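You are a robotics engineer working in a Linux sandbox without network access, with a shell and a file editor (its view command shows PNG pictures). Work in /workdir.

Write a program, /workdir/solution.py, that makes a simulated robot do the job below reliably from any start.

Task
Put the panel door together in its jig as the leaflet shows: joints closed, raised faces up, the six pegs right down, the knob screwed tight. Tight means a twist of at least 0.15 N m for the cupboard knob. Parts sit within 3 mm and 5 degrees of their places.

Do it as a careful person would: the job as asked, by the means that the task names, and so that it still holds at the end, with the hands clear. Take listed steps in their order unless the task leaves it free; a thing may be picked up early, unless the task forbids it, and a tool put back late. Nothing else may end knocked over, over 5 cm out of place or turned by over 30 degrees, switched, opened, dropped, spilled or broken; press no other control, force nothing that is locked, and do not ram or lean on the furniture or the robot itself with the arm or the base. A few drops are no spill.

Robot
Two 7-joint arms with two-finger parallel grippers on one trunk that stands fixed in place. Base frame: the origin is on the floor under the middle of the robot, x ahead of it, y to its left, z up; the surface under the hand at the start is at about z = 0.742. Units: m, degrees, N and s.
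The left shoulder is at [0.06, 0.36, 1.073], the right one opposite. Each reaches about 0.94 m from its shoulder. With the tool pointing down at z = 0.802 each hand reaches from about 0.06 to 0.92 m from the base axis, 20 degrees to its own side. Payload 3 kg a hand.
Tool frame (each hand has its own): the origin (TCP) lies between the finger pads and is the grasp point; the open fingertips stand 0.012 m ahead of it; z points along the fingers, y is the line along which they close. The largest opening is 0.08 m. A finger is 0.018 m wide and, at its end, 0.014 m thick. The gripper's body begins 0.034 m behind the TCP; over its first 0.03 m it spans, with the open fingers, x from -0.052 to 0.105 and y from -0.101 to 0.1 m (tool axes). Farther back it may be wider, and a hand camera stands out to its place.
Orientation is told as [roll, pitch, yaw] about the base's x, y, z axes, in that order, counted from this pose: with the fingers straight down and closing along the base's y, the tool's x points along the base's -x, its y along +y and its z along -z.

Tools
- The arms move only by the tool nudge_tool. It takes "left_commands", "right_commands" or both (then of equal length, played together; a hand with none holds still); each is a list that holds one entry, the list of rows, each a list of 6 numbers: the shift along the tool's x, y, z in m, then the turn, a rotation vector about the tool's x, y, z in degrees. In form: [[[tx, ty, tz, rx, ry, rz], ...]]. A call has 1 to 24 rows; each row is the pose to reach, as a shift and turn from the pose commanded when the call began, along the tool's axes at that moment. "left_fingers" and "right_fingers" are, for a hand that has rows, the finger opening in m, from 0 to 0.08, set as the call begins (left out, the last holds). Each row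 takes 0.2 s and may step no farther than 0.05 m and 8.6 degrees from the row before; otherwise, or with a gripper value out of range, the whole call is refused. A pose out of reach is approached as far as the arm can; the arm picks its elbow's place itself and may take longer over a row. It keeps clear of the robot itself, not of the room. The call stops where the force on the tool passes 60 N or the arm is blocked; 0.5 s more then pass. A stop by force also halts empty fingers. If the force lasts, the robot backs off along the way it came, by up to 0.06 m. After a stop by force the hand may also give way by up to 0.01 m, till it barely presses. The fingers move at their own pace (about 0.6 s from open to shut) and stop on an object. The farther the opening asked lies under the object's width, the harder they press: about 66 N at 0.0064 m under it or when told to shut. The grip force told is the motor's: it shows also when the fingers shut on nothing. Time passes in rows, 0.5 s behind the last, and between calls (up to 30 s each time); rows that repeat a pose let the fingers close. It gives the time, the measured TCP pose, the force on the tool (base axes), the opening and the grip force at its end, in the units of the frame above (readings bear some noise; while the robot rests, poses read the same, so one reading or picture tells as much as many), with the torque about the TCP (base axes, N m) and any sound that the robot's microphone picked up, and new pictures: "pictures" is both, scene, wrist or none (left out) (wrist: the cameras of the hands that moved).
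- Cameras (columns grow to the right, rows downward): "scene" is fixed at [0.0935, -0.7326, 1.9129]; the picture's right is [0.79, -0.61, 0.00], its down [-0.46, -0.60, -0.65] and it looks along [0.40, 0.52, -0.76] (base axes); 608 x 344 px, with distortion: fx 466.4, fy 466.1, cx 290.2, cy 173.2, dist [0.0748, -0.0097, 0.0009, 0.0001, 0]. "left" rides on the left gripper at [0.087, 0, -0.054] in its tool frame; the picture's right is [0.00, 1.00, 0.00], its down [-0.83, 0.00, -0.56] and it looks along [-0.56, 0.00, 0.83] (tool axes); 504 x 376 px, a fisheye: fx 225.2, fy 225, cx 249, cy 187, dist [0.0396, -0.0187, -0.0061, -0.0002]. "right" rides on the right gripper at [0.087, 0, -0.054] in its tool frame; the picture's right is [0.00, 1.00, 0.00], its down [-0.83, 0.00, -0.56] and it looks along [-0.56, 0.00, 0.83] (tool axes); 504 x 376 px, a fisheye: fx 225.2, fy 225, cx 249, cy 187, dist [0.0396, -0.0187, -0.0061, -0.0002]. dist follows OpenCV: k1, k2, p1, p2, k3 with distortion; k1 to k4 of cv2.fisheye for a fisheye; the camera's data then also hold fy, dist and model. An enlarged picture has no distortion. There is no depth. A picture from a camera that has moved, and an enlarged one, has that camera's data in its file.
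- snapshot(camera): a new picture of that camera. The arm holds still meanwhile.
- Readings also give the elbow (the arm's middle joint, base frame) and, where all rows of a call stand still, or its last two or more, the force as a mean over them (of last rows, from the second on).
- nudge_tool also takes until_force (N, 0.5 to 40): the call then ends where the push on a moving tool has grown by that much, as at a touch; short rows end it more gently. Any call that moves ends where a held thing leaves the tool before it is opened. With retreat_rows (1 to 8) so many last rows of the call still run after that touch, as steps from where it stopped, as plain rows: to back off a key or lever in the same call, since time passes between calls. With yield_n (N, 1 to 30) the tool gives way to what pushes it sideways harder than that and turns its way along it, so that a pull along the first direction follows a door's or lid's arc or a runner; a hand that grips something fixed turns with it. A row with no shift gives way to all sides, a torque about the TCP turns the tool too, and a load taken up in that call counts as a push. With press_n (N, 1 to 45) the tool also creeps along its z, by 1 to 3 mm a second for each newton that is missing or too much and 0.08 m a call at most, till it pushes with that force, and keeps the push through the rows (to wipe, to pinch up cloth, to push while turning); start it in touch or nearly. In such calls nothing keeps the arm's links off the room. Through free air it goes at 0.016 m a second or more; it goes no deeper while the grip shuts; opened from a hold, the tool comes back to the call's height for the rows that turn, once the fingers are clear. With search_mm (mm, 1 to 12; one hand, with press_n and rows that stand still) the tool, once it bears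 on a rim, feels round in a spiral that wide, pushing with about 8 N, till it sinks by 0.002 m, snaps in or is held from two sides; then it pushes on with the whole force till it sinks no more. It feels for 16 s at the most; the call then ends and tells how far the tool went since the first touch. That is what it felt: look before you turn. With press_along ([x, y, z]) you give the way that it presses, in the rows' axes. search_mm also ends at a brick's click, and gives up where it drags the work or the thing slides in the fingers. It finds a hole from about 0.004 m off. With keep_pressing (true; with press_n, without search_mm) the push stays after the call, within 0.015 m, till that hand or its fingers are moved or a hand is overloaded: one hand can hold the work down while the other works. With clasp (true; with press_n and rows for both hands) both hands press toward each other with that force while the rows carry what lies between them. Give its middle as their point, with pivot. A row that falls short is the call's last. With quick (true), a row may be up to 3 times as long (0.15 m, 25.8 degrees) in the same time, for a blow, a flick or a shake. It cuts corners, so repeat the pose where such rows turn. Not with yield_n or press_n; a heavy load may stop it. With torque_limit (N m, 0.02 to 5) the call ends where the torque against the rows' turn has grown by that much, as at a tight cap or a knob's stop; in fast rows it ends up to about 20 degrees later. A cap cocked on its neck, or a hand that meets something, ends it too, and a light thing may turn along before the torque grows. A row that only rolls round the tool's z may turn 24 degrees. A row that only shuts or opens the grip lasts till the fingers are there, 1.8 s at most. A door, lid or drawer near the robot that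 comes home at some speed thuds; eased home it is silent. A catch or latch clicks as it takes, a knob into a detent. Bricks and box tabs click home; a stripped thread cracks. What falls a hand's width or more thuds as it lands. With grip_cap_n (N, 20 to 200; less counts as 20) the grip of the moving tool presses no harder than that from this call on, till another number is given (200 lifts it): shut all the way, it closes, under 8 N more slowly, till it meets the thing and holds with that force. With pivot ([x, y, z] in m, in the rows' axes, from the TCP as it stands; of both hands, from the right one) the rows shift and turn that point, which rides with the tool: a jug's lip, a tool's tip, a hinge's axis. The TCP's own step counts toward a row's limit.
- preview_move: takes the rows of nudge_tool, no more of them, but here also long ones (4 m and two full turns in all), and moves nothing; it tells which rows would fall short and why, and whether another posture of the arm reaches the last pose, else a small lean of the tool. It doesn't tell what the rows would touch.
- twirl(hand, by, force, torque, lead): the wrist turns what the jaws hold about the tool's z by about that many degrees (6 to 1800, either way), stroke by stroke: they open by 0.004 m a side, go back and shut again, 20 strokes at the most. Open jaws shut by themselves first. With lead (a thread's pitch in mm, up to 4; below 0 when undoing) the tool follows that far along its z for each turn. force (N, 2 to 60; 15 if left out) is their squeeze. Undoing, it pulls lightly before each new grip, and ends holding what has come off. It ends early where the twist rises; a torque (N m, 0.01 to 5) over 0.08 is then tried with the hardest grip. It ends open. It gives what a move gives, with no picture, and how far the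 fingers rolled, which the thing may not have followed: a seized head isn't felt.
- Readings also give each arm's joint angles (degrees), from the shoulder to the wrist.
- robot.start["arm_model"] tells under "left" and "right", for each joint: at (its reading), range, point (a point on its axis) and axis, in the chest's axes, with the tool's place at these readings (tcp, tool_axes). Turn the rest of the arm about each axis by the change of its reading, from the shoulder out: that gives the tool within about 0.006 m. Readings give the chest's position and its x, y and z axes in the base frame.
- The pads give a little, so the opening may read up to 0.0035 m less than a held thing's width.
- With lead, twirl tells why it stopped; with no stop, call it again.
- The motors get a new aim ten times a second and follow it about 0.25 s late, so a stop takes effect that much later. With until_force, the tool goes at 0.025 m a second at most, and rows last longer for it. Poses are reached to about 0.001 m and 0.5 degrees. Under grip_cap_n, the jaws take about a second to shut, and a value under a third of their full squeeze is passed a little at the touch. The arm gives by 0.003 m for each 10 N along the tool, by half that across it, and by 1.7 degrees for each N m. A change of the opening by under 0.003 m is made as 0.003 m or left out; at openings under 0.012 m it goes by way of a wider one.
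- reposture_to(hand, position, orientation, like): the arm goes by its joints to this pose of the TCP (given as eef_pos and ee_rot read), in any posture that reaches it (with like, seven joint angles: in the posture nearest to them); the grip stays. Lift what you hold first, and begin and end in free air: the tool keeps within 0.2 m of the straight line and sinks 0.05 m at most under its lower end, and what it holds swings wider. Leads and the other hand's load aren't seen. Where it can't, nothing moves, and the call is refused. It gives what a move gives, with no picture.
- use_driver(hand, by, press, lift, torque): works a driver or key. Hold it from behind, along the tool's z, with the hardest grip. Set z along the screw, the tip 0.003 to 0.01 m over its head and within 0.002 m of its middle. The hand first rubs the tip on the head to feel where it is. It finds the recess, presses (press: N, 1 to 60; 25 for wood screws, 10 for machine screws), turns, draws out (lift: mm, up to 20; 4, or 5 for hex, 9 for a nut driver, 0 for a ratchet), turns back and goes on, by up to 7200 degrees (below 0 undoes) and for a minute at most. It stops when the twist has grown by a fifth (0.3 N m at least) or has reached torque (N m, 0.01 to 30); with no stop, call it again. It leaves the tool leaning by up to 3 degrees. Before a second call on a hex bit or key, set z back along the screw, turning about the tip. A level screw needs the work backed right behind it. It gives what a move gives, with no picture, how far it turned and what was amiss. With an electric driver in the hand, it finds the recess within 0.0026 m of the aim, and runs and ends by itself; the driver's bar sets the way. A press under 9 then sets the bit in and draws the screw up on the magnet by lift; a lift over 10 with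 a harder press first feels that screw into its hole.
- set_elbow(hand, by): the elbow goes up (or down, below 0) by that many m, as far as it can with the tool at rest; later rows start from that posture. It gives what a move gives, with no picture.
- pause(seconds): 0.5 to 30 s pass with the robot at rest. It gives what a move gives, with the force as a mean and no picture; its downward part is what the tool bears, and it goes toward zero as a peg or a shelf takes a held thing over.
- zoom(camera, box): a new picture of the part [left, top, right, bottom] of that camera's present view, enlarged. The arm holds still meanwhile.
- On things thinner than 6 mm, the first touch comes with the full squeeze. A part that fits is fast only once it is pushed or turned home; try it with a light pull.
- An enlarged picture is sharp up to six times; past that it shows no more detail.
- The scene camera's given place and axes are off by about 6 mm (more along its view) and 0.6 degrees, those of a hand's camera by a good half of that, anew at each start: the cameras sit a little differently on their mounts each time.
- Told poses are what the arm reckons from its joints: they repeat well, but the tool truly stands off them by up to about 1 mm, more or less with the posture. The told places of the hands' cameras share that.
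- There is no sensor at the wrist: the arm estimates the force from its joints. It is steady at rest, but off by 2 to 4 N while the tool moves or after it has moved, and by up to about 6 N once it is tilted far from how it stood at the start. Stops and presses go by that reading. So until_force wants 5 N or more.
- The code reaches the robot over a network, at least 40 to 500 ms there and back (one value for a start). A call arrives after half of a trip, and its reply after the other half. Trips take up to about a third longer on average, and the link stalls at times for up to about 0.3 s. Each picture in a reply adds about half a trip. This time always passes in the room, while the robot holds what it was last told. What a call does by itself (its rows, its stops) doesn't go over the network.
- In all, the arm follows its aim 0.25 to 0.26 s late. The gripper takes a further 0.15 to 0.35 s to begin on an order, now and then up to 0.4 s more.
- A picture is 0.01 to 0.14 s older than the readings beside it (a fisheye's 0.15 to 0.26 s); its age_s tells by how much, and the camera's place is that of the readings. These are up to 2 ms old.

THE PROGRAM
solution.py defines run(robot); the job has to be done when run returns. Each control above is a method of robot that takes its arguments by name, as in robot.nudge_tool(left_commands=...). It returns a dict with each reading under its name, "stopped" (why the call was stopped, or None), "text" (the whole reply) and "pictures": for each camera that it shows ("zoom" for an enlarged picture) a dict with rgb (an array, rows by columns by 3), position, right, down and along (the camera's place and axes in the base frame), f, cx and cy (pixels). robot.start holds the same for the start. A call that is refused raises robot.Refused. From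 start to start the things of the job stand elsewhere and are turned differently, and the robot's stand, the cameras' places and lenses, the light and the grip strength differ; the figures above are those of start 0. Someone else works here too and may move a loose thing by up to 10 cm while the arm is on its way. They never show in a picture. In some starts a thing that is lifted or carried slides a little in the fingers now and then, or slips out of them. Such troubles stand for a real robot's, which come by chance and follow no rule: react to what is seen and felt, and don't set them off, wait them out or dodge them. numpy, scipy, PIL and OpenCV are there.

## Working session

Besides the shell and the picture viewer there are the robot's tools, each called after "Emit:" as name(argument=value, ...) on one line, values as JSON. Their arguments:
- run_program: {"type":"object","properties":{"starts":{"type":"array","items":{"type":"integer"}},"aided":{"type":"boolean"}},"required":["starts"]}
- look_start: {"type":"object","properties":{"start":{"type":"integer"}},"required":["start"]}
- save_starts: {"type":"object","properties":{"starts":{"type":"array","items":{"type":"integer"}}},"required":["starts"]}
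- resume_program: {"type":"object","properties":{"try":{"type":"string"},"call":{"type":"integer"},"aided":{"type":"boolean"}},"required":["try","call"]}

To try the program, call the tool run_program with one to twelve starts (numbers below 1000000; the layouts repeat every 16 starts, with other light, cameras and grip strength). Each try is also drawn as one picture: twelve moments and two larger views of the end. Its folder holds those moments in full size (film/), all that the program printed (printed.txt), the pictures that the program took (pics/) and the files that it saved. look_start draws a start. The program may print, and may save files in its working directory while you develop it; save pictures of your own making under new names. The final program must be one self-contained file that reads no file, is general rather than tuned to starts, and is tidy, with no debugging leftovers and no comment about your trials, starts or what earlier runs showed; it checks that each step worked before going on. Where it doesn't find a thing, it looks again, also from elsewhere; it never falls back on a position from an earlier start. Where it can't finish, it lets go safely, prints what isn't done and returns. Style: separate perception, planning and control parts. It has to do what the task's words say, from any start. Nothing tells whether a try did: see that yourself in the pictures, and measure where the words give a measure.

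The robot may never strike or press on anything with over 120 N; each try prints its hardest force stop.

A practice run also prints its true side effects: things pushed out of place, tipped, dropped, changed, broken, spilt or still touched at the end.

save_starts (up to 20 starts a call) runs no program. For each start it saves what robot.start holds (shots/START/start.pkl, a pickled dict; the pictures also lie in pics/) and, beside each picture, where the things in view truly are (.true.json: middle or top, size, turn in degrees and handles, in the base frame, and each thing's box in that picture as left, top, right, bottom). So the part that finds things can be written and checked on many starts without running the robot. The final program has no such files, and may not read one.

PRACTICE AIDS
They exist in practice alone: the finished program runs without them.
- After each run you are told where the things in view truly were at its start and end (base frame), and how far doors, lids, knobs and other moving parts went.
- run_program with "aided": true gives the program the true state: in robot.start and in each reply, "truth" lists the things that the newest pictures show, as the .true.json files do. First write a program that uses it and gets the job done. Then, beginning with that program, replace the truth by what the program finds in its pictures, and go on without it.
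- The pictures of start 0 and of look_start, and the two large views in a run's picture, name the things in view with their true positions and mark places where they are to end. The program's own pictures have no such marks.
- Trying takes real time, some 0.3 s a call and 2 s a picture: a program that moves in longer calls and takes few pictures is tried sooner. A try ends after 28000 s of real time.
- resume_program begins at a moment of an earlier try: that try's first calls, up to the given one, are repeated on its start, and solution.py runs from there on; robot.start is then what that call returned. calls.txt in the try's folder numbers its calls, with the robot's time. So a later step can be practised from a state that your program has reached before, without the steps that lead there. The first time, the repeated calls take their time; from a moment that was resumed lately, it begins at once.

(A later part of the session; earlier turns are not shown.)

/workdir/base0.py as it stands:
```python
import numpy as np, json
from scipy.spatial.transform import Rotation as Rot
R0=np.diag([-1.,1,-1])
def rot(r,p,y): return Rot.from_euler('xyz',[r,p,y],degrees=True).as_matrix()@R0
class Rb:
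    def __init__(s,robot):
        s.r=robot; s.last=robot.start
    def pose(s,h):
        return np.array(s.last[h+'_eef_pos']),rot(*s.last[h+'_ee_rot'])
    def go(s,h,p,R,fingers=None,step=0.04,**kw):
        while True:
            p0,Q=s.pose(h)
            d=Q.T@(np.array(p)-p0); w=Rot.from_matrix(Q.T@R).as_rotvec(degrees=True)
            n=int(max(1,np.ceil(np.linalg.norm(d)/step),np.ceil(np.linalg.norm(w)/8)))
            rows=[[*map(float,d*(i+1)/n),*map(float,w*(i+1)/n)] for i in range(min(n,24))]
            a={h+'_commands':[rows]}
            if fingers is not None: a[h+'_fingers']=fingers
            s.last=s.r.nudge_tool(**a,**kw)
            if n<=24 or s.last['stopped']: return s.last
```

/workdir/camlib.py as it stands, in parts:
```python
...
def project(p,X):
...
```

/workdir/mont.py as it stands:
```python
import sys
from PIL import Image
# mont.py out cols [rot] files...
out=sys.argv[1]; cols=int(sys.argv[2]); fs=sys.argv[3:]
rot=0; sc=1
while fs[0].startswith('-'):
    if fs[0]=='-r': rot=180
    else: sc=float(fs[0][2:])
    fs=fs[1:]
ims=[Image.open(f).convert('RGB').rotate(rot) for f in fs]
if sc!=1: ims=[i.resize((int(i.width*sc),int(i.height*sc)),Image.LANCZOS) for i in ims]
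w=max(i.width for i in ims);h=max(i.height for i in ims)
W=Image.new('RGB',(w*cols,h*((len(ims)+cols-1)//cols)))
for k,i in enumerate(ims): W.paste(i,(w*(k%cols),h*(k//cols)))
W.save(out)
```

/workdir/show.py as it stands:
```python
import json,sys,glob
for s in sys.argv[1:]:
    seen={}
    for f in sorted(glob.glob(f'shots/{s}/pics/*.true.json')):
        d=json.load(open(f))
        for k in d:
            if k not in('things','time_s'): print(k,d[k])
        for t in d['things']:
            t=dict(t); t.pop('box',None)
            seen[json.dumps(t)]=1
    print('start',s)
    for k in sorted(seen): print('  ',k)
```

View /workdir/pics/maps0.png

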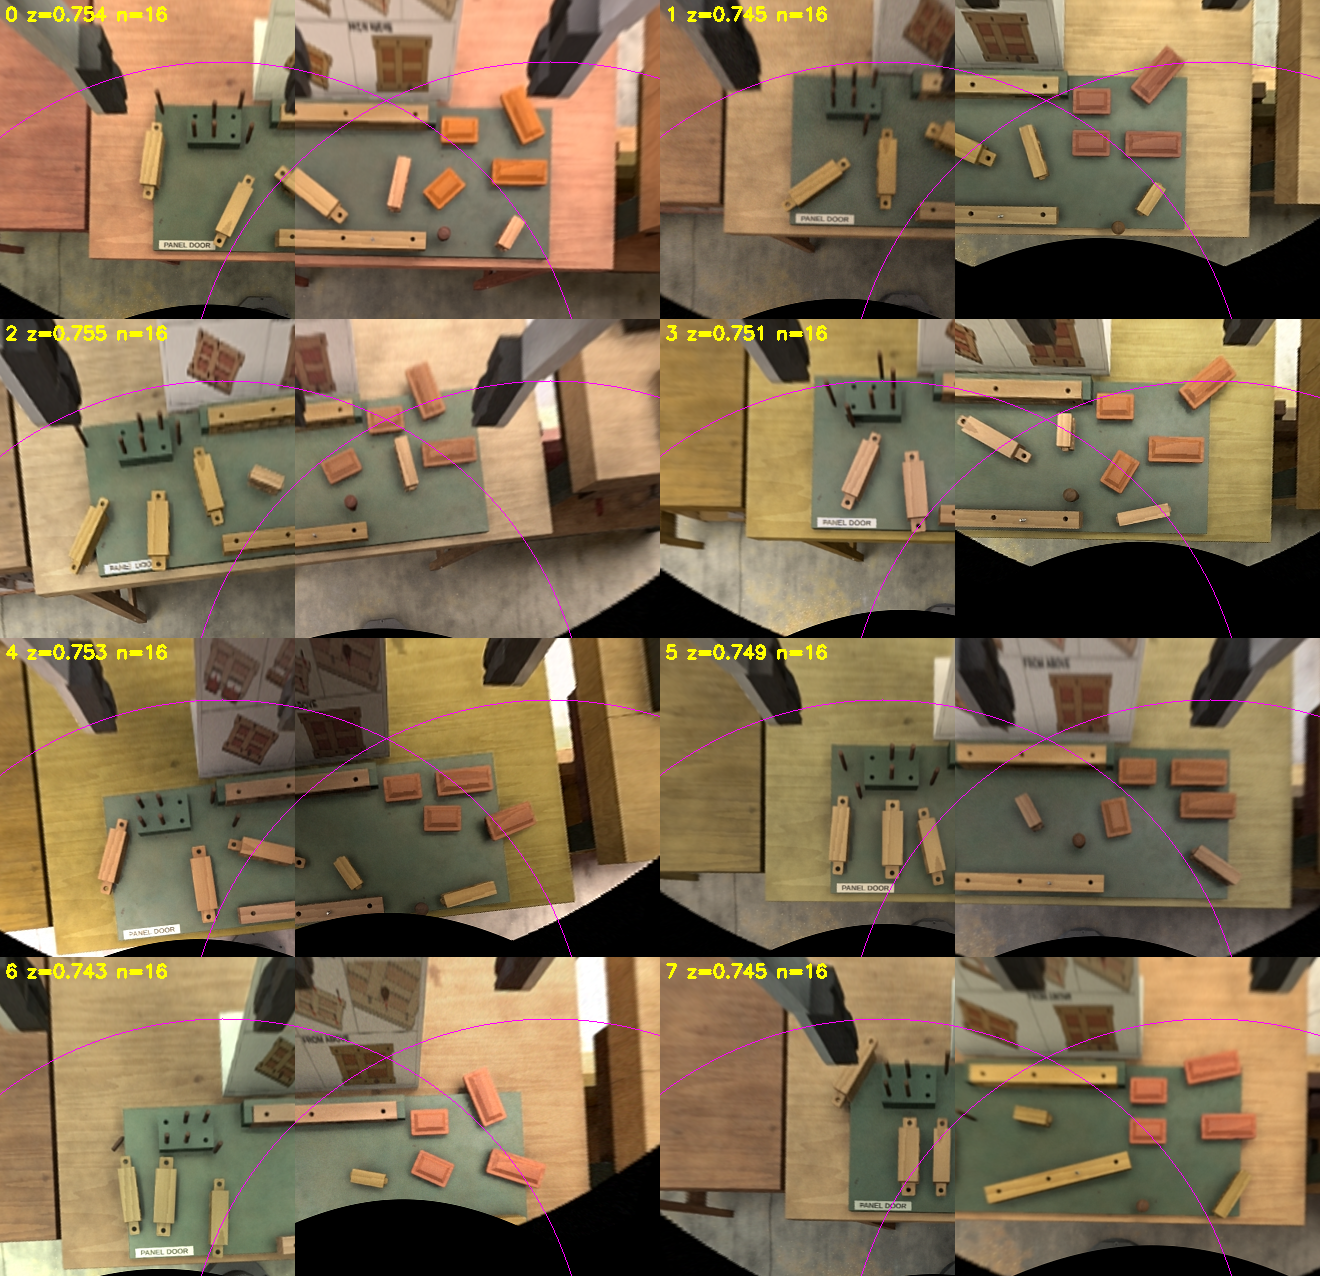

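View /workdir/pics/maps1.png

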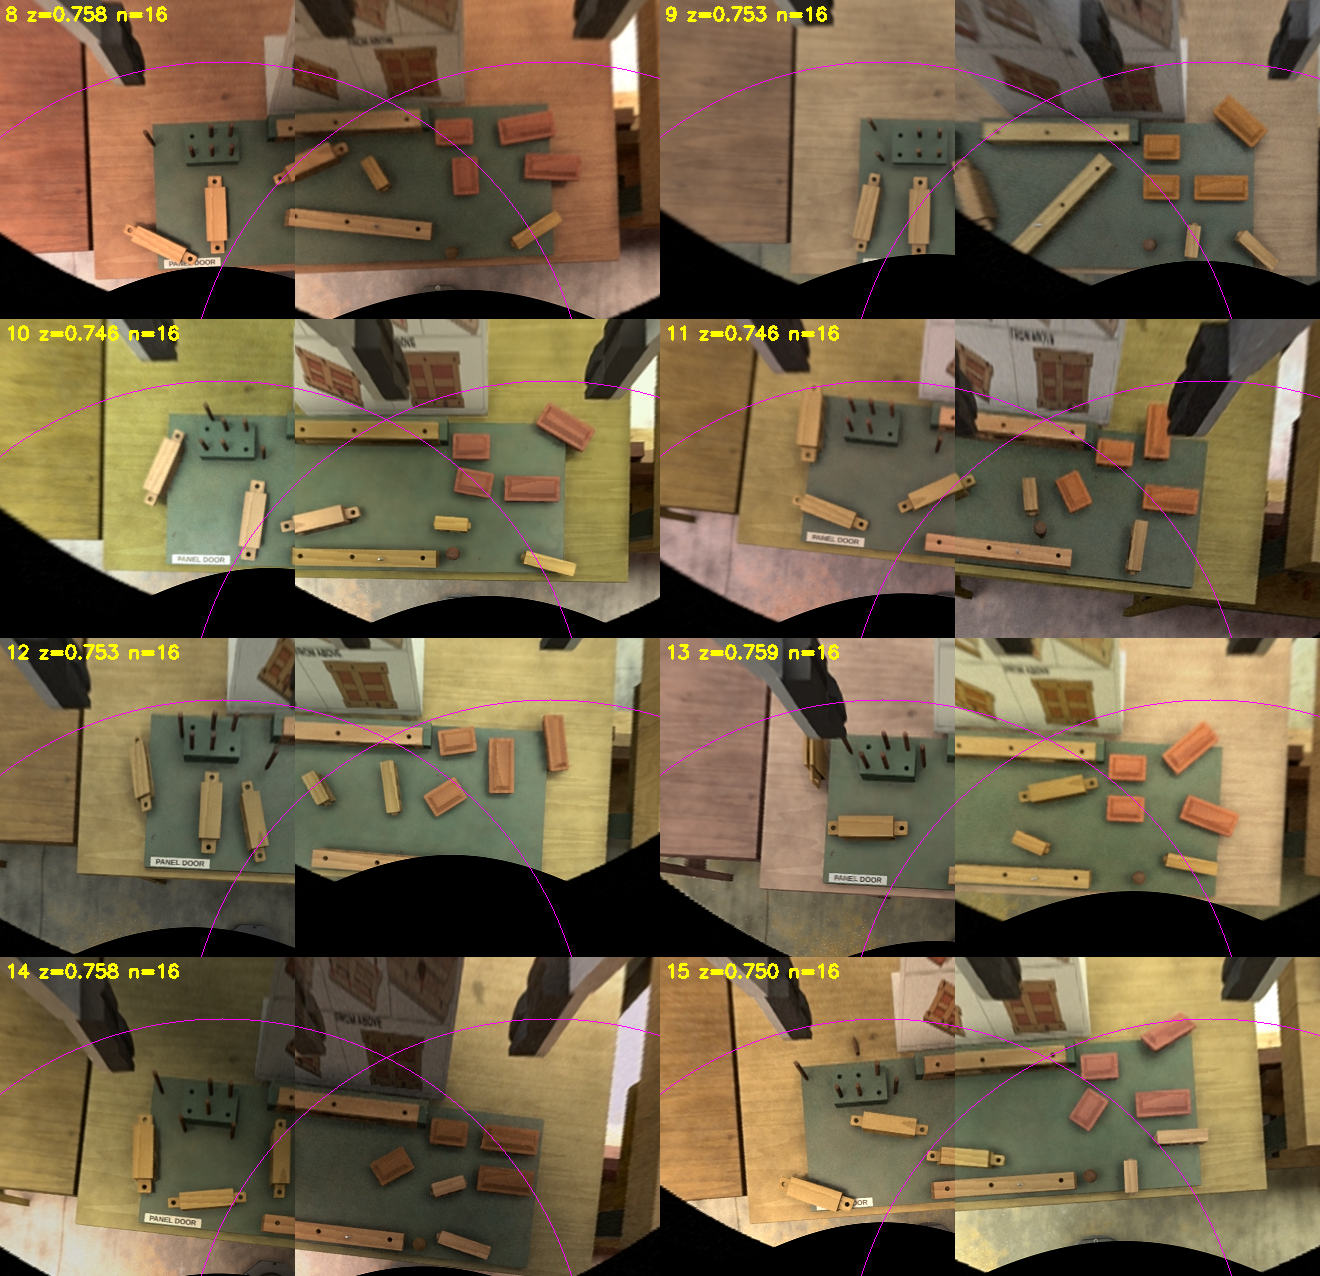

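```bash
cd /workdir; python3 show.py 10 | cut -c1-170; cat base0.py camlib.py > solution.py; cat >> solution.py <<'E'
import time
def run(robot):
    b=Rb(robot)
    T=robot.start['truth']
    def find(n,k=0): return [t for t in T if t['name']==n][k]
    zb=find('knob stile')['foot_top_z'][0]
    def view(h,pt,yaw,pitch,dist,elev,halfs=(45,)):
        R=rot(0,pitch,yaw); pt=np.array(pt)
        a=np.radians(yaw); e=np.radians(elev)
        cam=pt+dist*np.array([-np.cos(a)*np.cos(e),-np.sin(a)*np.cos(e),np.sin(e)])
        p=cam-R@np.array([0.087,0,-0.054])
        p0,Q=b.pose(h)
        b.go(h,[*p0[:2],zb+0.16],Q); b.go(h,[*p[:2],zb+0.16],R)
        r=b.go(h,p,R,pictures='wrist'); pic=r['pictures'][h]
        print(h,p.round(4),r[h+'_eef_pos'],r[h+'_ee_rot'],r['stopped'],time.time())
        uv=project(pic,pt)
        for s in halfs:
            robot.zoom(camera=h,box=[int(uv[0]-s),int(uv[1]-s),int(uv[0]+s),int(uv[1]+s)])
    t=find('lock rail'); view('left',t['centre'],-50,-5,0.2,30,(80,)); view('left',t['centre'],10,10,0.16,80,(125,))
    t=[t for t in T if t['name']=='end rail' and t['centre'][1]<0.4][0]
    view('left',t['centre'],-70,-5,0.2,30,(85,));view('left',t['centre'],50,-5,0.2,30,(85,)); view('left',t['centre'],0,10,0.16,80,(125,))
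    view('left',[0.735,0.35,zb+0.02],0,0,0.16,40,(100,))
    t=find('short muntin'); view('right',t['centre'],50,-5,0.2,30,(50,)); view('right',t['centre'],0,10,0.14,80,(80,))
    view('right',[0.485,-0.148,zb+0.012],70,-5,0.2,28,(42,))
    t=find('long raised panel'); view('right',t['centre'],40,-5,0.25,22,(60,)); view('right',t['centre'],0,10,0.14,80,(110,))
    t=find('knob stile'); view('right',np.array(t['centre'])+[0,-0.08,0],130,-5,0.2,30,(110,))
    h='right'
    p0,Q=b.pose(h); b.go(h,[*p0[:2],zb+0.16],Q)
    r=b.go(h,[0.66,0,zb+0.1],rot(0,0,0),fingers=0)
    for d in ([0,0,0],[0,0,0],[.001,0,0],[.001,0,0],[-.001,0,0],[-.001,0,0],[0,.0003,0],[0,.0003,0],[0,-.0006,0],[0,.05,0],[0,-.05,0],[0,0,0.05],[0,0,0]):
        r=robot.nudge_tool(right_commands=[[[*d,0,0,0]]]); print(d,r['right_eef_pos'],r['right_ee_rot'],r['right_wrist_force'],r['right_gripper_width'],time.time())
    r=robot.nudge_tool(right_commands=[[[0,0,0.003*i,0,0,0] for i in range(1,20)]],until_force=6,pictures='wrist'); print(r['text'])
    robot.zoom(camera=h,box=[190,220,310,340])
    for d in ([0,0,0],[0,0,0.001],[0,0,0.001],[0,0,-0.001],[0,0,-0.001],[0,0,-0.001],[0,0,-0.001],[0,0,-0.001],[0,0,-0.001],[0,0,-0.001],[0,0,-.01]):
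        r=robot.nudge_tool(right_commands=[[[*d,0,0,0]]]); print(d,r['right_eef_pos'],r['right_ee_rot'],r['right_wrist_force'],r['right_gripper_width'],time.time())
E
```

```text
start 10
   {"name": "drawbore peg", "centre": [0.701, 0.272, 0.766], "size": [0.01, 0.01, 0.04], "yaw": -112.0, "tilt": 0, "foot_top_z": [0.746, 0.786]}
   {"name": "drawbore peg", "centre": [0.712, 0.351, 0.768], "size": [0.01, 0.01, 0.04], "yaw": -91.0, "tilt": 0, "foot_top_z": [0.748, 0.788]}
   {"name": "drawbore peg", "centre": [0.713, 0.393, 0.768], "size": [0.01, 0.01, 0.04], "yaw": -91.0, "tilt": 0, "foot_top_z": [0.748, 0.788]}
   {"name": "drawbore peg", "centre": [0.753, 0.308, 0.768], "size": [0.01, 0.01, 0.04], "yaw": -91.0, "tilt": 0, "foot_top_z": [0.748, 0.788]}
   {"name": "drawbore peg", "centre": [0.754, 0.35, 0.768], "size": [0.01, 0.01, 0.04], "yaw": -91.0, "tilt": 0, "foot_top_z": [0.748, 0.788]}
   {"name": "drawbore peg", "centre": [0.785, 0.385, 0.766], "size": [0.01, 0.01, 0.04], "yaw": 51.0, "tilt": 0, "foot_top_z": [0.746, 0.786]}
   {"name": "end rail", "centre": [0.566, 0.149, 0.756], "size": [0.036, 0.172, 0.02], "yaw": -167.0, "tilt": 0, "foot_top_z": [0.746, 0.766]}
   {"name": "end rail", "centre": [0.675, 0.486, 0.756], "size": [0.036, 0.172, 0.02], "yaw": 67.0, "tilt": 0, "foot_top_z": [0.746, 0.766]}
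   {"name": "knob stile", "centre": [0.483, 0.051, 0.761], "size": [0.316, 0.036, 0.03], "yaw": -91.0, "tilt": 0, "foot_top_z": [0.746, 0.776]}
   {"name": "lock rail", "centre": [0.561, 0.294, 0.756], "size": [0.044, 0.172, 0.02], "yaw": -97.0, "tilt": 0, "foot_top_z": [0.746, 0.766]}
   {"name": "long muntin", "centre": [0.47, -0.348, 0.756], "size": [0.121, 0.028, 0.02], "yaw": 75.0, "tilt": 0, "foot_top_z": [0.746, 0.766]}
   {"name": "long raised panel", "centre": [0.634, -0.313, 0.755], "size": [0.121, 0.055, 0.018], "yaw": -91.0, "tilt": 0, "foot_top_z": [0.746, 0.764]}
   {"name": "long raised panel", "centre": [0.769, -0.386, 0.755], "size": [0.121, 0.055, 0.018], "yaw": -121.0, "tilt": 0, "foot_top_z": [0.746, 0.764]}
   {"name": "short muntin", "centre": [0.556, -0.139, 0.756], "size": [0.081, 0.028, 0.02], "yaw": 86.0, "tilt": 0, "foot_top_z": [0.746, 0.766]}
   {"name": "short raised panel", "centre": [0.647, -0.186, 0.755], "size": [0.081, 0.055, 0.018], "yaw": 79.0, "tilt": 0, "foot_top_z": [0.746, 0.764]}
   {"name": "short raised panel", "centre": [0.726, -0.181, 0.755], "size": [0.081, 0.055, 0.018], "yaw": -91.0, "tilt": 0, "foot_top_z": [0.746, 0.764]}
```

Emit:
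run_program(starts=[10], aided=true)

```text
start 10: the program crashed; ended at 67 s after 48 calls; force stops 0; side effects: none; picture: runs/006_start10/film.png
truly, at the start (base frame, m): knob stile middle [0.483, 0.051, 0.761], turned -91.0 degrees; end rail middle [0.675, 0.486, 0.756], turned 67.0 degrees; lock rail middle [0.561, 0.294, 0.756], turned -97.0 degrees; end rail middle [0.566, 0.149, 0.756], turned -167.0 degrees; short raised panel middle [0.726, -0.181, 0.755], turned -91.0 degrees; short raised panel middle [0.647, -0.186, 0.755], turned 79.0 degrees; short muntin middle [0.556, -0.139, 0.756], turned 86.0 degrees; long raised panel middle [0.769, -0.386, 0.755], turned -121.0 degrees; long raised panel middle [0.634, -0.313, 0.755], turned -91.0 degrees; long muntin middle [0.47, -0.348, 0.756], turned 75.0 degrees; drawbore peg middle [0.713, 0.393, 0.768], turned -91.0 degrees; drawbore peg middle [0.712, 0.351, 0.768], turned -91.0 degrees; drawbore peg middle [0.701, 0.272, 0.766], turned -112.0 degrees; drawbore peg middle [0.785, 0.385, 0.766], turned 51.0 degrees; drawbore peg middle [0.754, 0.35, 0.768], turned -91.0 degrees; drawbore peg middle [0.753, 0.308, 0.768], turned -91.0 degrees
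truly, at the end (base frame, m): knob stile middle [0.483, 0.051, 0.761], turned -91.0 degrees; end rail middle [0.675, 0.486, 0.756], turned 67.0 degrees; lock rail middle [0.561, 0.294, 0.756], turned -97.0 degrees; end rail middle [0.566, 0.149, 0.756], turned -167.0 degrees; short raised panel middle [0.726, -0.181, 0.755], turned -91.0 degrees; short raised panel middle [0.647, -0.186, 0.755], turned 79.0 degrees; short muntin middle [0.556, -0.139, 0.756], turned 86.0 degrees; long raised panel middle [0.769, -0.386, 0.755], turned -121.0 degrees; long raised panel middle [0.634, -0.313, 0.755], turned -91.0 degrees; long muntin middle [0.47, -0.348, 0.756], turned 75.0 degrees; drawbore peg middle [0.713, 0.393, 0.768], turned -91.0 degrees; drawbore peg middle [0.712, 0.351, 0.768], turned -91.0 degrees; drawbore peg middle [0.701, 0.272, 0.766], turned -112.0 degrees; drawbore peg middle [0.785, 0.385, 0.766], turned 51.0 degrees; drawbore peg middle [0.754, 0.35, 0.768], turned -91.0 degrees; drawbore peg middle [0.753, 0.308, 0.768], turned -91.0 degrees
left [0.5084 0.3567 0.8098] [0.5079, 0.3579, 0.8095] [0.0, -4.7, -49.7] None 1799046338.3956091
left [0.6088 0.3024 0.8453] [0.6092, 0.3033, 0.8458] [-0.1, 10.2, 10.2] None 1799046341.7744758
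left [0.538  0.2259 0.8098] [0.5392, 0.2259, 0.8103] [-0.1, -5.0, -69.6] None 1799046345.2690322
left [0.5134 0.0863 0.8098] [0.5128, 0.0856, 0.8104] [-0.1, -5.0, 49.9] None 1799046349.3035293
left [0.6145 0.149  0.8453] [0.615, 0.1488, 0.8456] [0.1, 9.8, 0.2] None 1799046352.4203558
left [0.6994 0.35   0.8148] [0.6994, 0.3497, 0.8148] [0.0, -0.1, 0.1] None 1799046355.5524604
right [ 0.5034 -0.2017  0.8098] [0.5031, -0.202, 0.8098] [0.0, -4.9, 50.2] None 1799046358.928381
right [ 0.608  -0.139   0.8256] [0.609, -0.139, 0.8261] [0.2, 9.8, -0.1] None 1799046362.2154584
right [ 0.4559 -0.2281  0.8057] [0.4559, -0.2282, 0.8059] [0.1, -5.0, 69.9] None 1799046365.570119
right [ 0.6614 -0.4763  0.8024] [0.662, -0.4763, 0.8022] [0.0, -5.2, 39.9] None 1799046369.149381
right [ 0.821  -0.386   0.8246] [0.8208, -0.3858, 0.8257] [0.4, 10.1, 0.1] None 1799046372.4807403
right [ 0.5356 -0.0917  0.8148] [0.5356, -0.0905, 0.8153] [-0.2, -5.0, 129.8] None 1799046377.0226808
Traceback (most recent call last):
  File "solution.py", line 74, in run
    t=find('knob stile'); view('right',np.array(t['centre'])+[0,-0.08,0],130,-5,0.2,30,(110,))
                          ~~~~^^^^^^^^^^^^^^^^^^^^^^^^^^^^^^^^^^^^^^^^^^^^^^^^^^^^^^^^^^^^^^^^
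  File "solution.py", line 66, in view
    robot.zoom(camera=h,box=[int(uv[0]-s),int(uv[1]-s),int(uv[0]+s),int(uv[1]+s)])
    ~~~~~~~~~~^^^^^^^^^^^^^^^^^^^^^^^^^^^^^^^^^^^^^^^^^^^^^^^^^^^^^^^^^^^^^^^^^^^^
Refused: 379 is not a number from 0 to 376
```

```bash
cd /workdir; d=$(ls -d runs/* | tail -1); cat $d/printed.txt; ls $d/pics/*zoom.png; python3 mont.py pics/m1.png 3 -r $(ls $d/pics/*zoom.png | head -6);python3 mont.py pics/m2.png 3 -r $(ls $d/pics/*zoom.png | tail -7)
```

```text
left [0.5084 0.3567 0.8098] [0.5079, 0.3579, 0.8095] [0.0, -4.7, -49.7] None 1799046338.3956091
left [0.6088 0.3024 0.8453] [0.6092, 0.3033, 0.8458] [-0.1, 10.2, 10.2] None 1799046341.7744758
left [0.538  0.2259 0.8098] [0.5392, 0.2259, 0.8103] [-0.1, -5.0, -69.6] None 1799046345.2690322
left [0.5134 0.0863 0.8098] [0.5128, 0.0856, 0.8104] [-0.1, -5.0, 49.9] None 1799046349.3035293
left [0.6145 0.149  0.8453] [0.615, 0.1488, 0.8456] [0.1, 9.8, 0.2] None 1799046352.4203558
left [0.6994 0.35   0.8148] [0.6994, 0.3497, 0.8148] [0.0, -0.1, 0.1] None 1799046355.5524604
right [ 0.5034 -0.2017  0.8098] [0.5031, -0.202, 0.8098] [0.0, -4.9, 50.2] None 1799046358.928381
right [ 0.608  -0.139   0.8256] [0.609, -0.139, 0.8261] [0.2, 9.8, -0.1] None 1799046362.2154584
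right [ 0.4559 -0.2281  0.8057] [0.4559, -0.2282, 0.8059] [0.1, -5.0, 69.9] None 1799046365.570119
right [ 0.6614 -0.4763  0.8024] [0.662, -0.4763, 0.8022] [0.0, -5.2, 39.9] None 1799046369.149381
right [ 0.821  -0.386   0.8246] [0.8208, -0.3858, 0.8257] [0.4, 10.1, 0.1] None 1799046372.4807403
right [ 0.5356 -0.0917  0.8148] [0.5356, -0.0905, 0.8153] [-0.2, -5.0, 129.8] None 1799046377.0226808
Traceback (most recent call last):
  File "solution.py", line 74, in run
    t=find('knob stile'); view('right',np.array(t['centre'])+[0,-0.08,0],130,-5,0.2,30,(110,))
                          ~~~~^^^^^^^^^^^^^^^^^^^^^^^^^^^^^^^^^^^^^^^^^^^^^^^^^^^^^^^^^^^^^^^^
  File "solution.py", line 66, in view
    robot.zoom(camera=h,box=[int(uv[0]-s),int(uv[1]-s),int(uv[0]+s),int(uv[1]+s)])
    ~~~~~~~~~~^^^^^^^^^^^^^^^^^^^^^^^^^^^^^^^^^^^^^^^^^^^^^^^^^^^^^^^^^^^^^^^^^^^^
Refused: 379 is not a number from 0 to 376
runs/006_start10/pics/004_zoom.png
runs/006_start10/pics/009_zoom.png
runs/006_start10/pics/014_zoom.png
runs/006_start10/pics/020_zoom.png
runs/006_start10/pics/025_zoom.png
runs/006_start10/pics/029_zoom.png
runs/006_start10/pics/034_zoom.png
runs/006_start10/pics/040_zoom.png
runs/006_start10/pics/045_zoom.png
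runs/006_start10/pics/050_zoom.png
runs/006_start10/pics/055_zoom.png
```

View /workdir/pics/m1.png

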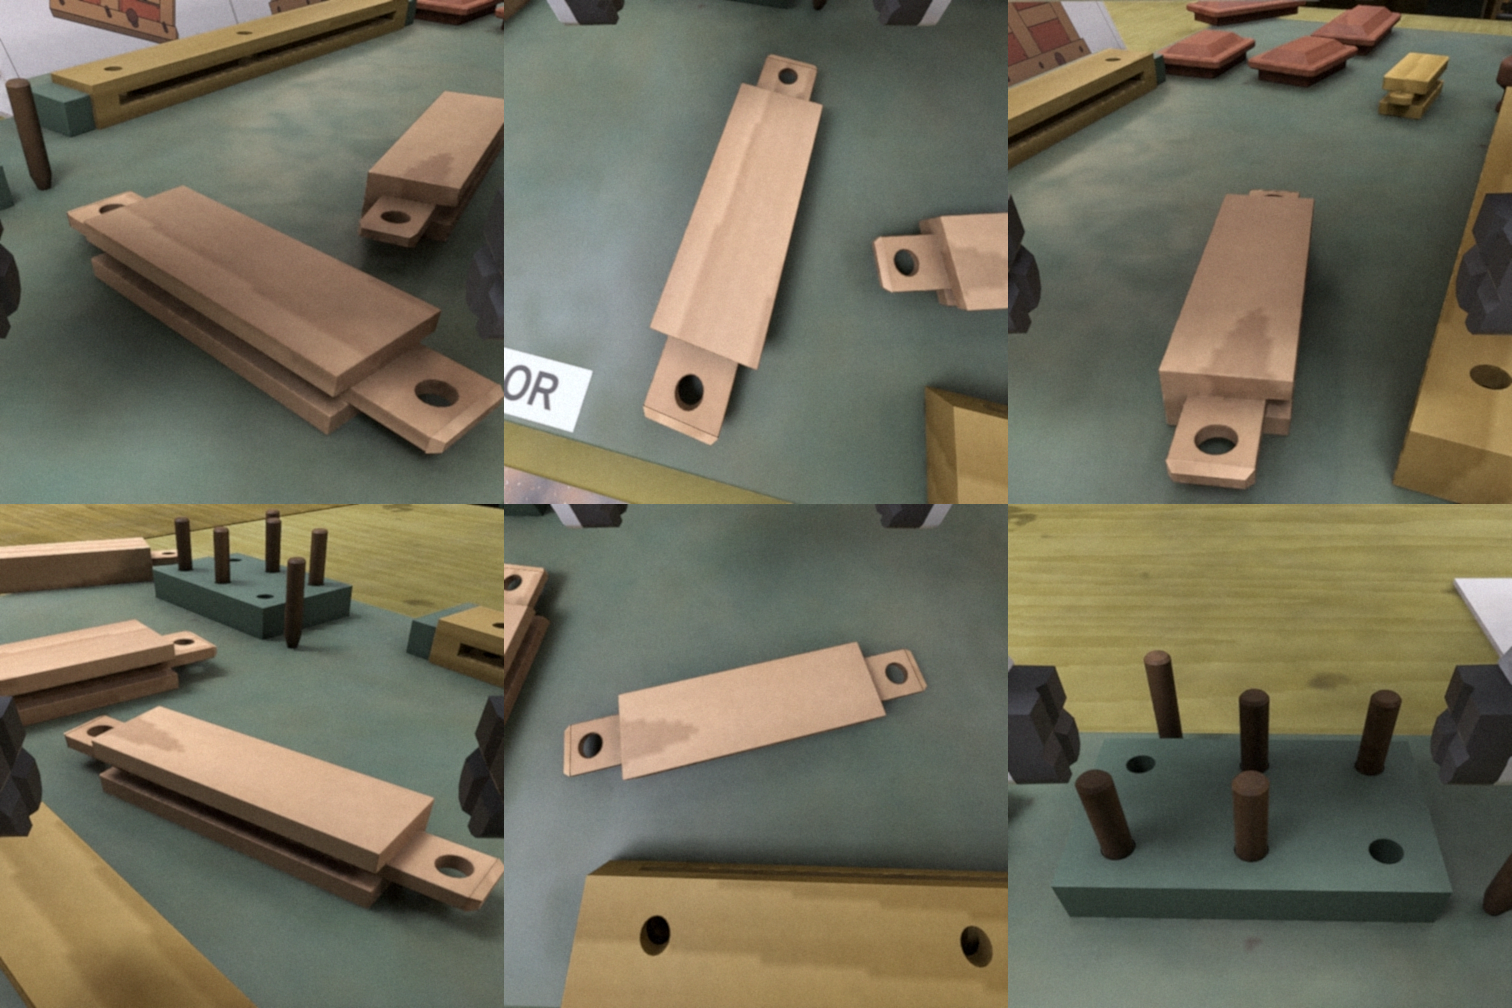

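```bash
cd /workdir; d=runs/006_start10; ls $d/pics | tr '\n' ' '; python3 mont.py pics/m2.png 3 -r $(ls $d/pics/*zoom.png | tail -5) $(ls $d/pics/*right.png | tail -1)
```

```text
000_left.json 000_left.png 000_right.json 000_right.png 000_scene.json 000_scene.png 003_left.json 003_left.png 004_zoom.json 004_zoom.png 008_left.json 008_left.png 009_zoom.json 009_zoom.png 013_left.json 013_left.png 014_zoom.json 014_zoom.png 018_left.json 018_left.png 020_zoom.json 020_zoom.png 023_left.json 023_left.png 025_zoom.json 025_zoom.png 028_left.json 028_left.png 029_zoom.json 029_zoom.png 033_right.json 033_right.png 034_zoom.json 034_zoom.png 038_right.json 038_right.png 040_zoom.json 040_zoom.png 043_right.json 043_right.png 045_zoom.json 045_zoom.png 048_right.json 048_right.png 050_zoom.json 050_zoom.png 053_right.json 053_right.png 055_zoom.json 055_zoom.png 059_right.json 059_right.png 
```

View /workdir/pics/m2.png

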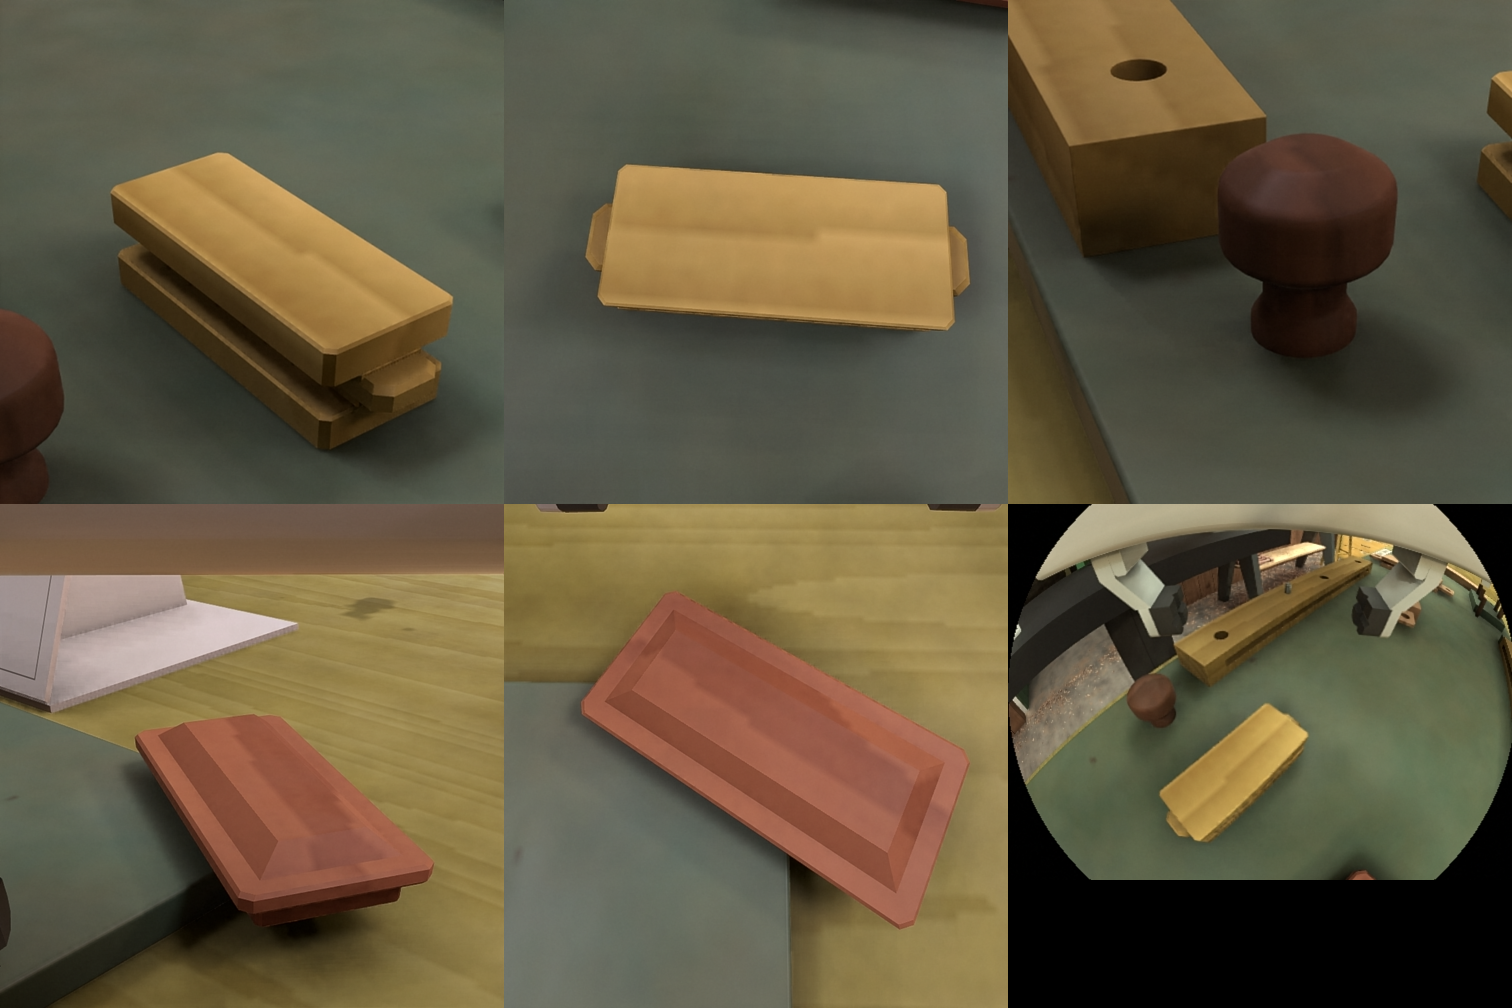

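```bash
cd /workdir; cat base0.py camlib.py > solution.py; cat >> solution.py <<'E'
import time
def run(robot):
    b=Rb(robot)
    T=robot.start['truth']
    def find(n,k=0): return [t for t in T if t['name']==n][k]
    zb=find('knob stile')['foot_top_z'][0]
    h='right'
    t0=time.time()
    def pr(d,r): print(d,r['right_eef_pos'],r['right_ee_rot'],r['right_wrist_force'],r['right_gripper_width'],r['time_s'],round(time.time()-t0,1))
    r=b.go(h,[0.66,0,zb+0.1],rot(0,0,0),fingers=0); pr(0,r)
    for d in ([0,0,0],[0,0,0],[.001,0,0],[.001,0,0],[-.001,0,0],[-.001,0,0],[0,.0003,0],[0,.0003,0],[0,-.0006,0],[0,.045,0],[0,0,0],[0,-.045,0],[0,0,0],[0,0,0.05],[0,0,0]):
        r=robot.nudge_tool(right_commands=[[[*d,0,0,0]]]); pr(d,r)
    r=robot.nudge_tool(right_commands=[[[0,0,0.003*i,0,0,0] for i in range(1,20)]],until_force=6); print(r['text'][330:]); print({k:v for k,v in r.items() if k not in('text','truth') and not k.startswith('left')})
    print(time.time()-t0)
    robot.snapshot(camera=h); print(time.time()-t0)
    robot.zoom(camera=h,box=[170,200,330,360]); print(time.time()-t0)
    for d in ([0,0,0],[0,0,0.001],[0,0,0.001],[0,0,0.001],[0,0,-0.001],[0,0,-0.001],[0,0,-0.001],[0,0,-0.001],[0,0,-0.001],[0,0,-0.001],[0,0,-0.001],[0,0,-.01]):
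        r=robot.nudge_tool(right_commands=[[[*d,0,0,0]]]); pr(d,r)
    b.last=r
    for y in (-0.075,-0.0,0.07):
        r=b.go(h,[0.67,y,zb+0.05],rot(0,-18,0),fingers=0.08); pr(y,r)
        robot.pause(seconds=0.5)
        pic=robot.snapshot(camera=h)['pictures'][h]
        uv=project(pic,[0.735,y,zb+0.012]);s=42
        robot.zoom(camera=h,box=[int(uv[0]-s),int(uv[1]-s),int(uv[0]+s),int(uv[1]+s)])
    b.go(h,[0.55,0,1.0],rot(0,0,-90))
    b.go('left',[0.55,0.25,1.02],rot(0,-34,-90))
    for f in (0.08,0.01):
        r=robot.nudge_tool(right_commands=[[[0]*6]*4],right_fingers=f); pr(f,r)
        pic=robot.snapshot(camera='left')['pictures']['left']
        uv=project(pic,[0.55,0,1.03]);s=70
        robot.zoom(camera='left',box=[int(uv[0]-s),int(uv[1]-s),int(uv[0]+s),int(uv[1]+s)])
    b.go(h,[0.55,0,1.0],rot(0,0,0))
    robot.zoom(camera='left',box=[int(uv[0]-s),int(uv[1]-s),int(uv[0]+s+30),int(uv[1]+s)])
E
```

```text
(no output)
```

Emit:
run_program(starts=[10], aided=true)

```text
start 10: the program ran to its end; ended at 56 s after 53 calls; force stops 0; side effects: none; picture: runs/007_start10/film.png
truly, at the start (base frame, m): knob stile middle [0.483, 0.051, 0.761], turned -91.0 degrees; end rail middle [0.675, 0.486, 0.756], turned 67.0 degrees; lock rail middle [0.561, 0.294, 0.756], turned -97.0 degrees; end rail middle [0.566, 0.149, 0.756], turned -167.0 degrees; short raised panel middle [0.726, -0.181, 0.755], turned -91.0 degrees; short raised panel middle [0.647, -0.186, 0.755], turned 79.0 degrees; short muntin middle [0.556, -0.139, 0.756], turned 86.0 degrees; long raised panel middle [0.769, -0.386, 0.755], turned -121.0 degrees; long raised panel middle [0.634, -0.313, 0.755], turned -91.0 degrees; long muntin middle [0.47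, -0.348, 0.756], turned 75.0 degrees; drawbore peg middle [0.713, 0.393, 0.768], turned -91.0 degrees; drawbore peg middle [0.712, 0.351, 0.768], turned -91.0 degrees; drawbore peg middle [0.701, 0.272, 0.766], turned -112.0 degrees; drawbore peg middle [0.785, 0.385, 0.766], turned 51.0 degrees; drawbore peg middle [0.754, 0.35, 0.768], turned -91.0 degrees; drawbore peg middle [0.753, 0.308, 0.768], turned -91.0 degrees
truly, at the end (base frame, m): knob stile middle [0.483, 0.051, 0.761], turned -91.0 degrees; end rail middle [0.675, 0.486, 0.756], turned 67.0 degrees; lock rail middle [0.561, 0.294, 0.756], turned -97.0 degrees; end rail middle [0.566, 0.149, 0.756], turned -167.0 degrees; short raised panel middle [0.726, -0.181, 0.755], turned -91.0 degrees; short raised panel middle [0.647, -0.186, 0.755], turned 79.0 degrees; short muntin middle [0.556, -0.139, 0.756], turned 86.0 degrees; long raised panel middle [0.769, -0.386, 0.755], turned -121.0 degrees; long raised panel middle [0.634, -0.313, 0.755], turned -91.0 degrees; long muntin middle [0.47, -0.348, 0.756], turned 75.0 degrees; drawbore peg middle [0.713, 0.393, 0.768], turned -91.0 degrees; drawbore peg middle [0.712, 0.351, 0.768], turned -91.0 degrees; drawbore peg middle [0.701, 0.272, 0.766], turned -112.0 degrees; drawbore peg middle [0.785, 0.385, 0.766], turned 51.0 degrees; drawbore peg middle [0.754, 0.35, 0.768], turned -91.0 degrees; drawbore peg middle [0.754, 0.308, 0.768], turned -91.0 degrees
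ool changed by as much as was asked; the commanded pose now lies on the row's line, as far along as the tool got
{'stopped': "stopped in row 14 (right hand): the force on the tool changed by as much as was asked; the commanded pose now lies on the row's line, as far along as the tool got", 'time_s': 19.9, 'right_eef_pos': [0.6601, 0.0001, 0.7581], 'right_ee_rot': [-0.1, 0.2, 0.0], 'right_wrist_force': [0.2, 0.8, -1.4], 'right_torque': [-0.13, -0.14, 0.0], 'right_gripper_width': 0.0, 'right_finger_force': 23.3, 'right_joint angles': [25.6, 52.2, 6.3, 87.3, -7.5, 41.1, 35.2], 'right_elbow': [0.3258, -0.2219, 1.2019], "right joints allow a turn about the tool's z of": [110.0, -270.0], 'chest position': [0.0, 0.0001, 1.0729], 'chest axes': [[1.0, 0.0, 0.0], [0.0, 1.0, 0.0], [0.0, 0.0, 1.0]], 'stopped in row 14 (right hand)': "the force on the tool changed by as much as was asked; the commanded pose now lies on the row's line, as far along as the tool got", 'pictures': {}}
9.347360610961914
10.448846340179443
11.318759441375732
[0, 0, 0] [0.6601, 0.0002, 0.7581] [-0.1, 0.2, 0.0] [0.2, 0.9, -1.4] 0.0 21.5 13.0
[0, 0, 0.001] [0.6601, 0.0002, 0.758] [-0.1, 0.1, 0.0] [-0.6, 0.4, 1.0] 0.0 22.4 14.5
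[0, 0, 0.001] [0.6601, 0.0002, 0.758] [-0.1, 0.1, 0.0] [-1.4, -0.1, 2.9] 0.0 23.4 16.3
[0, 0, 0.001] [0.6601, 0.0002, 0.758] [-0.1, 0.1, 0.0] [-2.5, -0.7, 5.0] 0.0 24.5 18.6
[0, 0, -0.001] [0.6601, 0.0002, 0.758] [-0.1, 0.1, 0.0] [-1.4, -0.3, 3.4] 0.0 25.4 20.5
[0, 0, -0.001] [0.6601, 0.0002, 0.758] [-0.1, 0.1, 0.0] [-0.5, 0.4, 1.6] 0.0 26.4 22.5
[0, 0, -0.001] [0.6601, 0.0002, 0.758] [-0.1, 0.2, 0.0] [0.3, 0.9, -0.6] 0.0 27.2 24.1
[0, 0, -0.001] [0.6599, 0.0002, 0.759] [-0.1, 0.2, 0.0] [0.5, 0.7, -2.2] 0.0 28.2 25.2
[0, 0, -0.001] [0.6598, 0.0003, 0.7603] [-0.1, 0.2, 0.0] [1.3, -0.2, -2.2] 0.0 29.1 25.5
[0, 0, -0.001] [0.6599, -0.0, 0.7614] [-0.1, 0.2, 0.0] [0.0, -0.2, -2.2] 0.0 30.0 25.9
[0, 0, -0.001] [0.6599, 0.0003, 0.7624] [-0.1, 0.2, 0.0] [0.0, 0.5, -1.7] 0.0 30.9 26.3
[0, 0, -0.01] [0.6594, -0.0001, 0.7715] [-0.1, 0.2, 0.0] [0.8, -1.6, -2.8] 0.0 31.8 26.9
-0.075 [0.6697, -0.0749, 0.797] [0.1, -18.0, -0.1] [1.3, 1.1, -2.3] 0.0796 33.1 27.4
-0.0 [0.6704, 0.0004, 0.7953] [0.0, -18.0, -0.1] [2.0, -0.8, -3.0] 0.0796 36.1 29.9
0.07 [0.6703, 0.0699, 0.7957] [0.0, -18.0, -0.1] [1.5, -1.0, -3.0] 0.0796 39.1 32.0
0.08 [0.5494, -0.0007, 0.9995] [0.2, 0.0, -89.6] [1.7, 0.3, -1.3] 0.0796 49.0 37.1
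0.01 [0.5494, -0.0007, 1.0] [0.2, 0.0, -89.6] [1.1, 0.4, -2.1] 0.0092 52.1 39.9
```

```bash
cd /workdir; d=$(ls -d runs/* | tail -1); head -42 $d/printed.txt; ls $d/pics/*zoom.png; python3 mont.py pics/m1.png 3 -r $(ls $d/pics/*zoom.png | tail -6)
```

```text
0 [0.6596, -0.0002, 0.8462] [-0.2, 0.3, -0.1] [0.5, -2.1, -1.6] 0.0 2.2 0.9
[0, 0, 0] [0.6596, 0.0002, 0.8458] [-0.1, 0.2, 0.0] [1.3, -1.4, -2.1] 0.0 3.1 1.3
[0, 0, 0] [0.6596, 0.0002, 0.8458] [-0.1, 0.2, 0.0] [1.3, -1.4, -2.1] 0.0 4.0 1.7
[0.001, 0, 0] [0.6588, 0.0005, 0.8458] [-0.1, 0.2, 0.0] [0.8, -0.7, -1.2] 0.0 4.9 2.0
[0.001, 0, 0] [0.6573, 0.0001, 0.8457] [-0.1, 0.2, 0.0] [1.6, 0.4, -0.4] 0.0 6.0 2.5
[-0.001, 0, 0] [0.6589, 0.0005, 0.8459] [-0.1, 0.2, 0.0] [0.6, 0.0, -1.7] 0.0 6.9 3.1
[-0.001, 0, 0] [0.6597, -0.0, 0.8459] [-0.1, 0.2, 0.0] [0.4, 0.1, -1.6] 0.0 7.8 3.4
[0, 0.0003, 0] [0.6596, -0.0, 0.8458] [-0.1, 0.2, 0.0] [0.3, 0.1, -1.8] 0.0 8.8 3.8
[0, 0.0003, 0] [0.66, 0.0007, 0.8457] [-0.1, 0.2, 0.0] [0.5, -0.1, -1.6] 0.0 9.7 4.2
[0, -0.0006, 0] [0.6596, 0.0001, 0.8459] [-0.1, 0.2, 0.0] [0.5, 0.4, -2.7] 0.0 10.6 4.6
[0, 0.045, 0] [0.6605, 0.0444, 0.8455] [-0.3, 0.2, -0.1] [0.7, 0.2, -3.3] 0.0 11.6 5.1
[0, 0, 0] [0.6593, 0.0447, 0.8456] [-0.1, 0.2, 0.0] [0.4, -0.2, -2.0] 0.0 12.5 5.6
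[0, -0.045, 0] [0.6593, 0.0005, 0.8462] [0.1, 0.1, 0.1] [1.1, 0.1, -3.0] 0.0 13.4 6.1
[0, 0, 0] [0.6595, 0.0006, 0.8458] [-0.1, 0.2, 0.0] [1.4, -0.9, -1.1] 0.0 14.3 6.4
[0, 0, 0.05] [0.6597, 0.0001, 0.7964] [-0.1, 0.2, 0.0] [1.6, -1.1, -2.7] 0.0 15.4 6.9
[0, 0, 0] [0.6598, -0.0001, 0.7966] [-0.1, 0.2, 0.0] [1.7, -1.4, -2.1] 0.0 16.3 7.2
81]
right_ee_rot: [-0.1, 0.2, 0.0]
right_wrist_force: [0.2, 0.8, -1.4]
right_torque: [-0.13, -0.14, 0.0]
right_gripper_width: 0.0
right_finger_force: 23.3
right_joint angles: [25.6, 52.2, 6.3, 87.3, -7.5, 41.1, 35.2]
right_elbow: [0.3258, -0.2219, 1.2019]
right joints allow a turn about the tool's z of: [110.0, -270.0]
chest position: [0.0, 0.0001, 1.0729]
chest axes: [[1.0, 0.0, 0.0], [0.0, 1.0, 0.0], [0.0, 0.0, 1.0]]
stopped in row 14 (right hand): the force on the tool changed by as much as was asked; the commanded pose now lies on the row's line, as far along as the tool got
{'stopped': "stopped in row 14 (right hand): the force on the tool changed by as much as was asked; the commanded pose now lies on the row's line, as far along as the tool got", 'time_s': 19.9, 'right_eef_pos': [0.6601, 0.0001, 0.7581], 'right_ee_rot': [-0.1, 0.2, 0.0], 'right_wrist_force': [0.2, 0.8, -1.4], 'right_torque': [-0.13, -0.14, 0.0], 'right_gripper_width': 0.0, 'right_finger_force': 23.3, 'right_joint angles': [25.6, 52.2, 6.3, 87.3, -7.5, 41.1, 35.2], 'right_elbow': [0.3258, -0.2219, 1.2019], "right joints allow a turn about the tool's z of": [110.0, -270.0], 'chest position': [0.0, 0.0001, 1.0729], 'chest axes': [[1.0, 0.0, 0.0], [0.0, 1.0, 0.0], [0.0, 0.0, 1.0]], 'stopped in row 14 (right hand)': "the force on the tool changed by as much as was asked; the commanded pose now lies on the row's line, as far along as the tool got", 'pictures': {}}
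9.347360610961914
10.448846340179443
11.318759441375732
[0, 0, 0] [0.6601, 0.0002, 0.7581] [-0.1, 0.2, 0.0] [0.2, 0.9, -1.4] 0.0 21.5 13.0
[0, 0, 0.001] [0.6601, 0.0002, 0.758] [-0.1, 0.1, 0.0] [-0.6, 0.4, 1.0] 0.0 22.4 14.5
[0, 0, 0.001] [0.6601, 0.0002, 0.758] [-0.1, 0.1, 0.0] [-1.4, -0.1, 2.9] 0.0 23.4 16.3
[0, 0, 0.001] [0.6601, 0.0002, 0.758] [-0.1, 0.1, 0.0] [-2.5, -0.7, 5.0] 0.0 24.5 18.6
[0, 0, -0.001] [0.6601, 0.0002, 0.758] [-0.1, 0.1, 0.0] [-1.4, -0.3, 3.4] 0.0 25.4 20.5
[0, 0, -0.001] [0.6601, 0.0002, 0.758] [-0.1, 0.1, 0.0] [-0.5, 0.4, 1.6] 0.0 26.4 22.5
[0, 0, -0.001] [0.6601, 0.0002, 0.758] [-0.1, 0.2, 0.0] [0.3, 0.9, -0.6] 0.0 27.2 24.1
[0, 0, -0.001] [0.6599, 0.0002, 0.759] [-0.1, 0.2, 0.0] [0.5, 0.7, -2.2] 0.0 28.2 25.2
[0, 0, -0.001] [0.6598, 0.0003, 0.7603] [-0.1, 0.2, 0.0] [1.3, -0.2, -2.2] 0.0 29.1 25.5
[0, 0, -0.001] [0.6599, -0.0, 0.7614] [-0.1, 0.2, 0.0] [0.0, -0.2, -2.2] 0.0 30.0 25.9
runs/007_start10/pics/022_zoom.png
runs/007_start10/pics/040_zoom.png
runs/007_start10/pics/045_zoom.png
runs/007_start10/pics/049_zoom.png
runs/007_start10/pics/055_zoom.png
runs/007_start10/pics/059_zoom.png
runs/007_start10/pics/062_zoom.png
```

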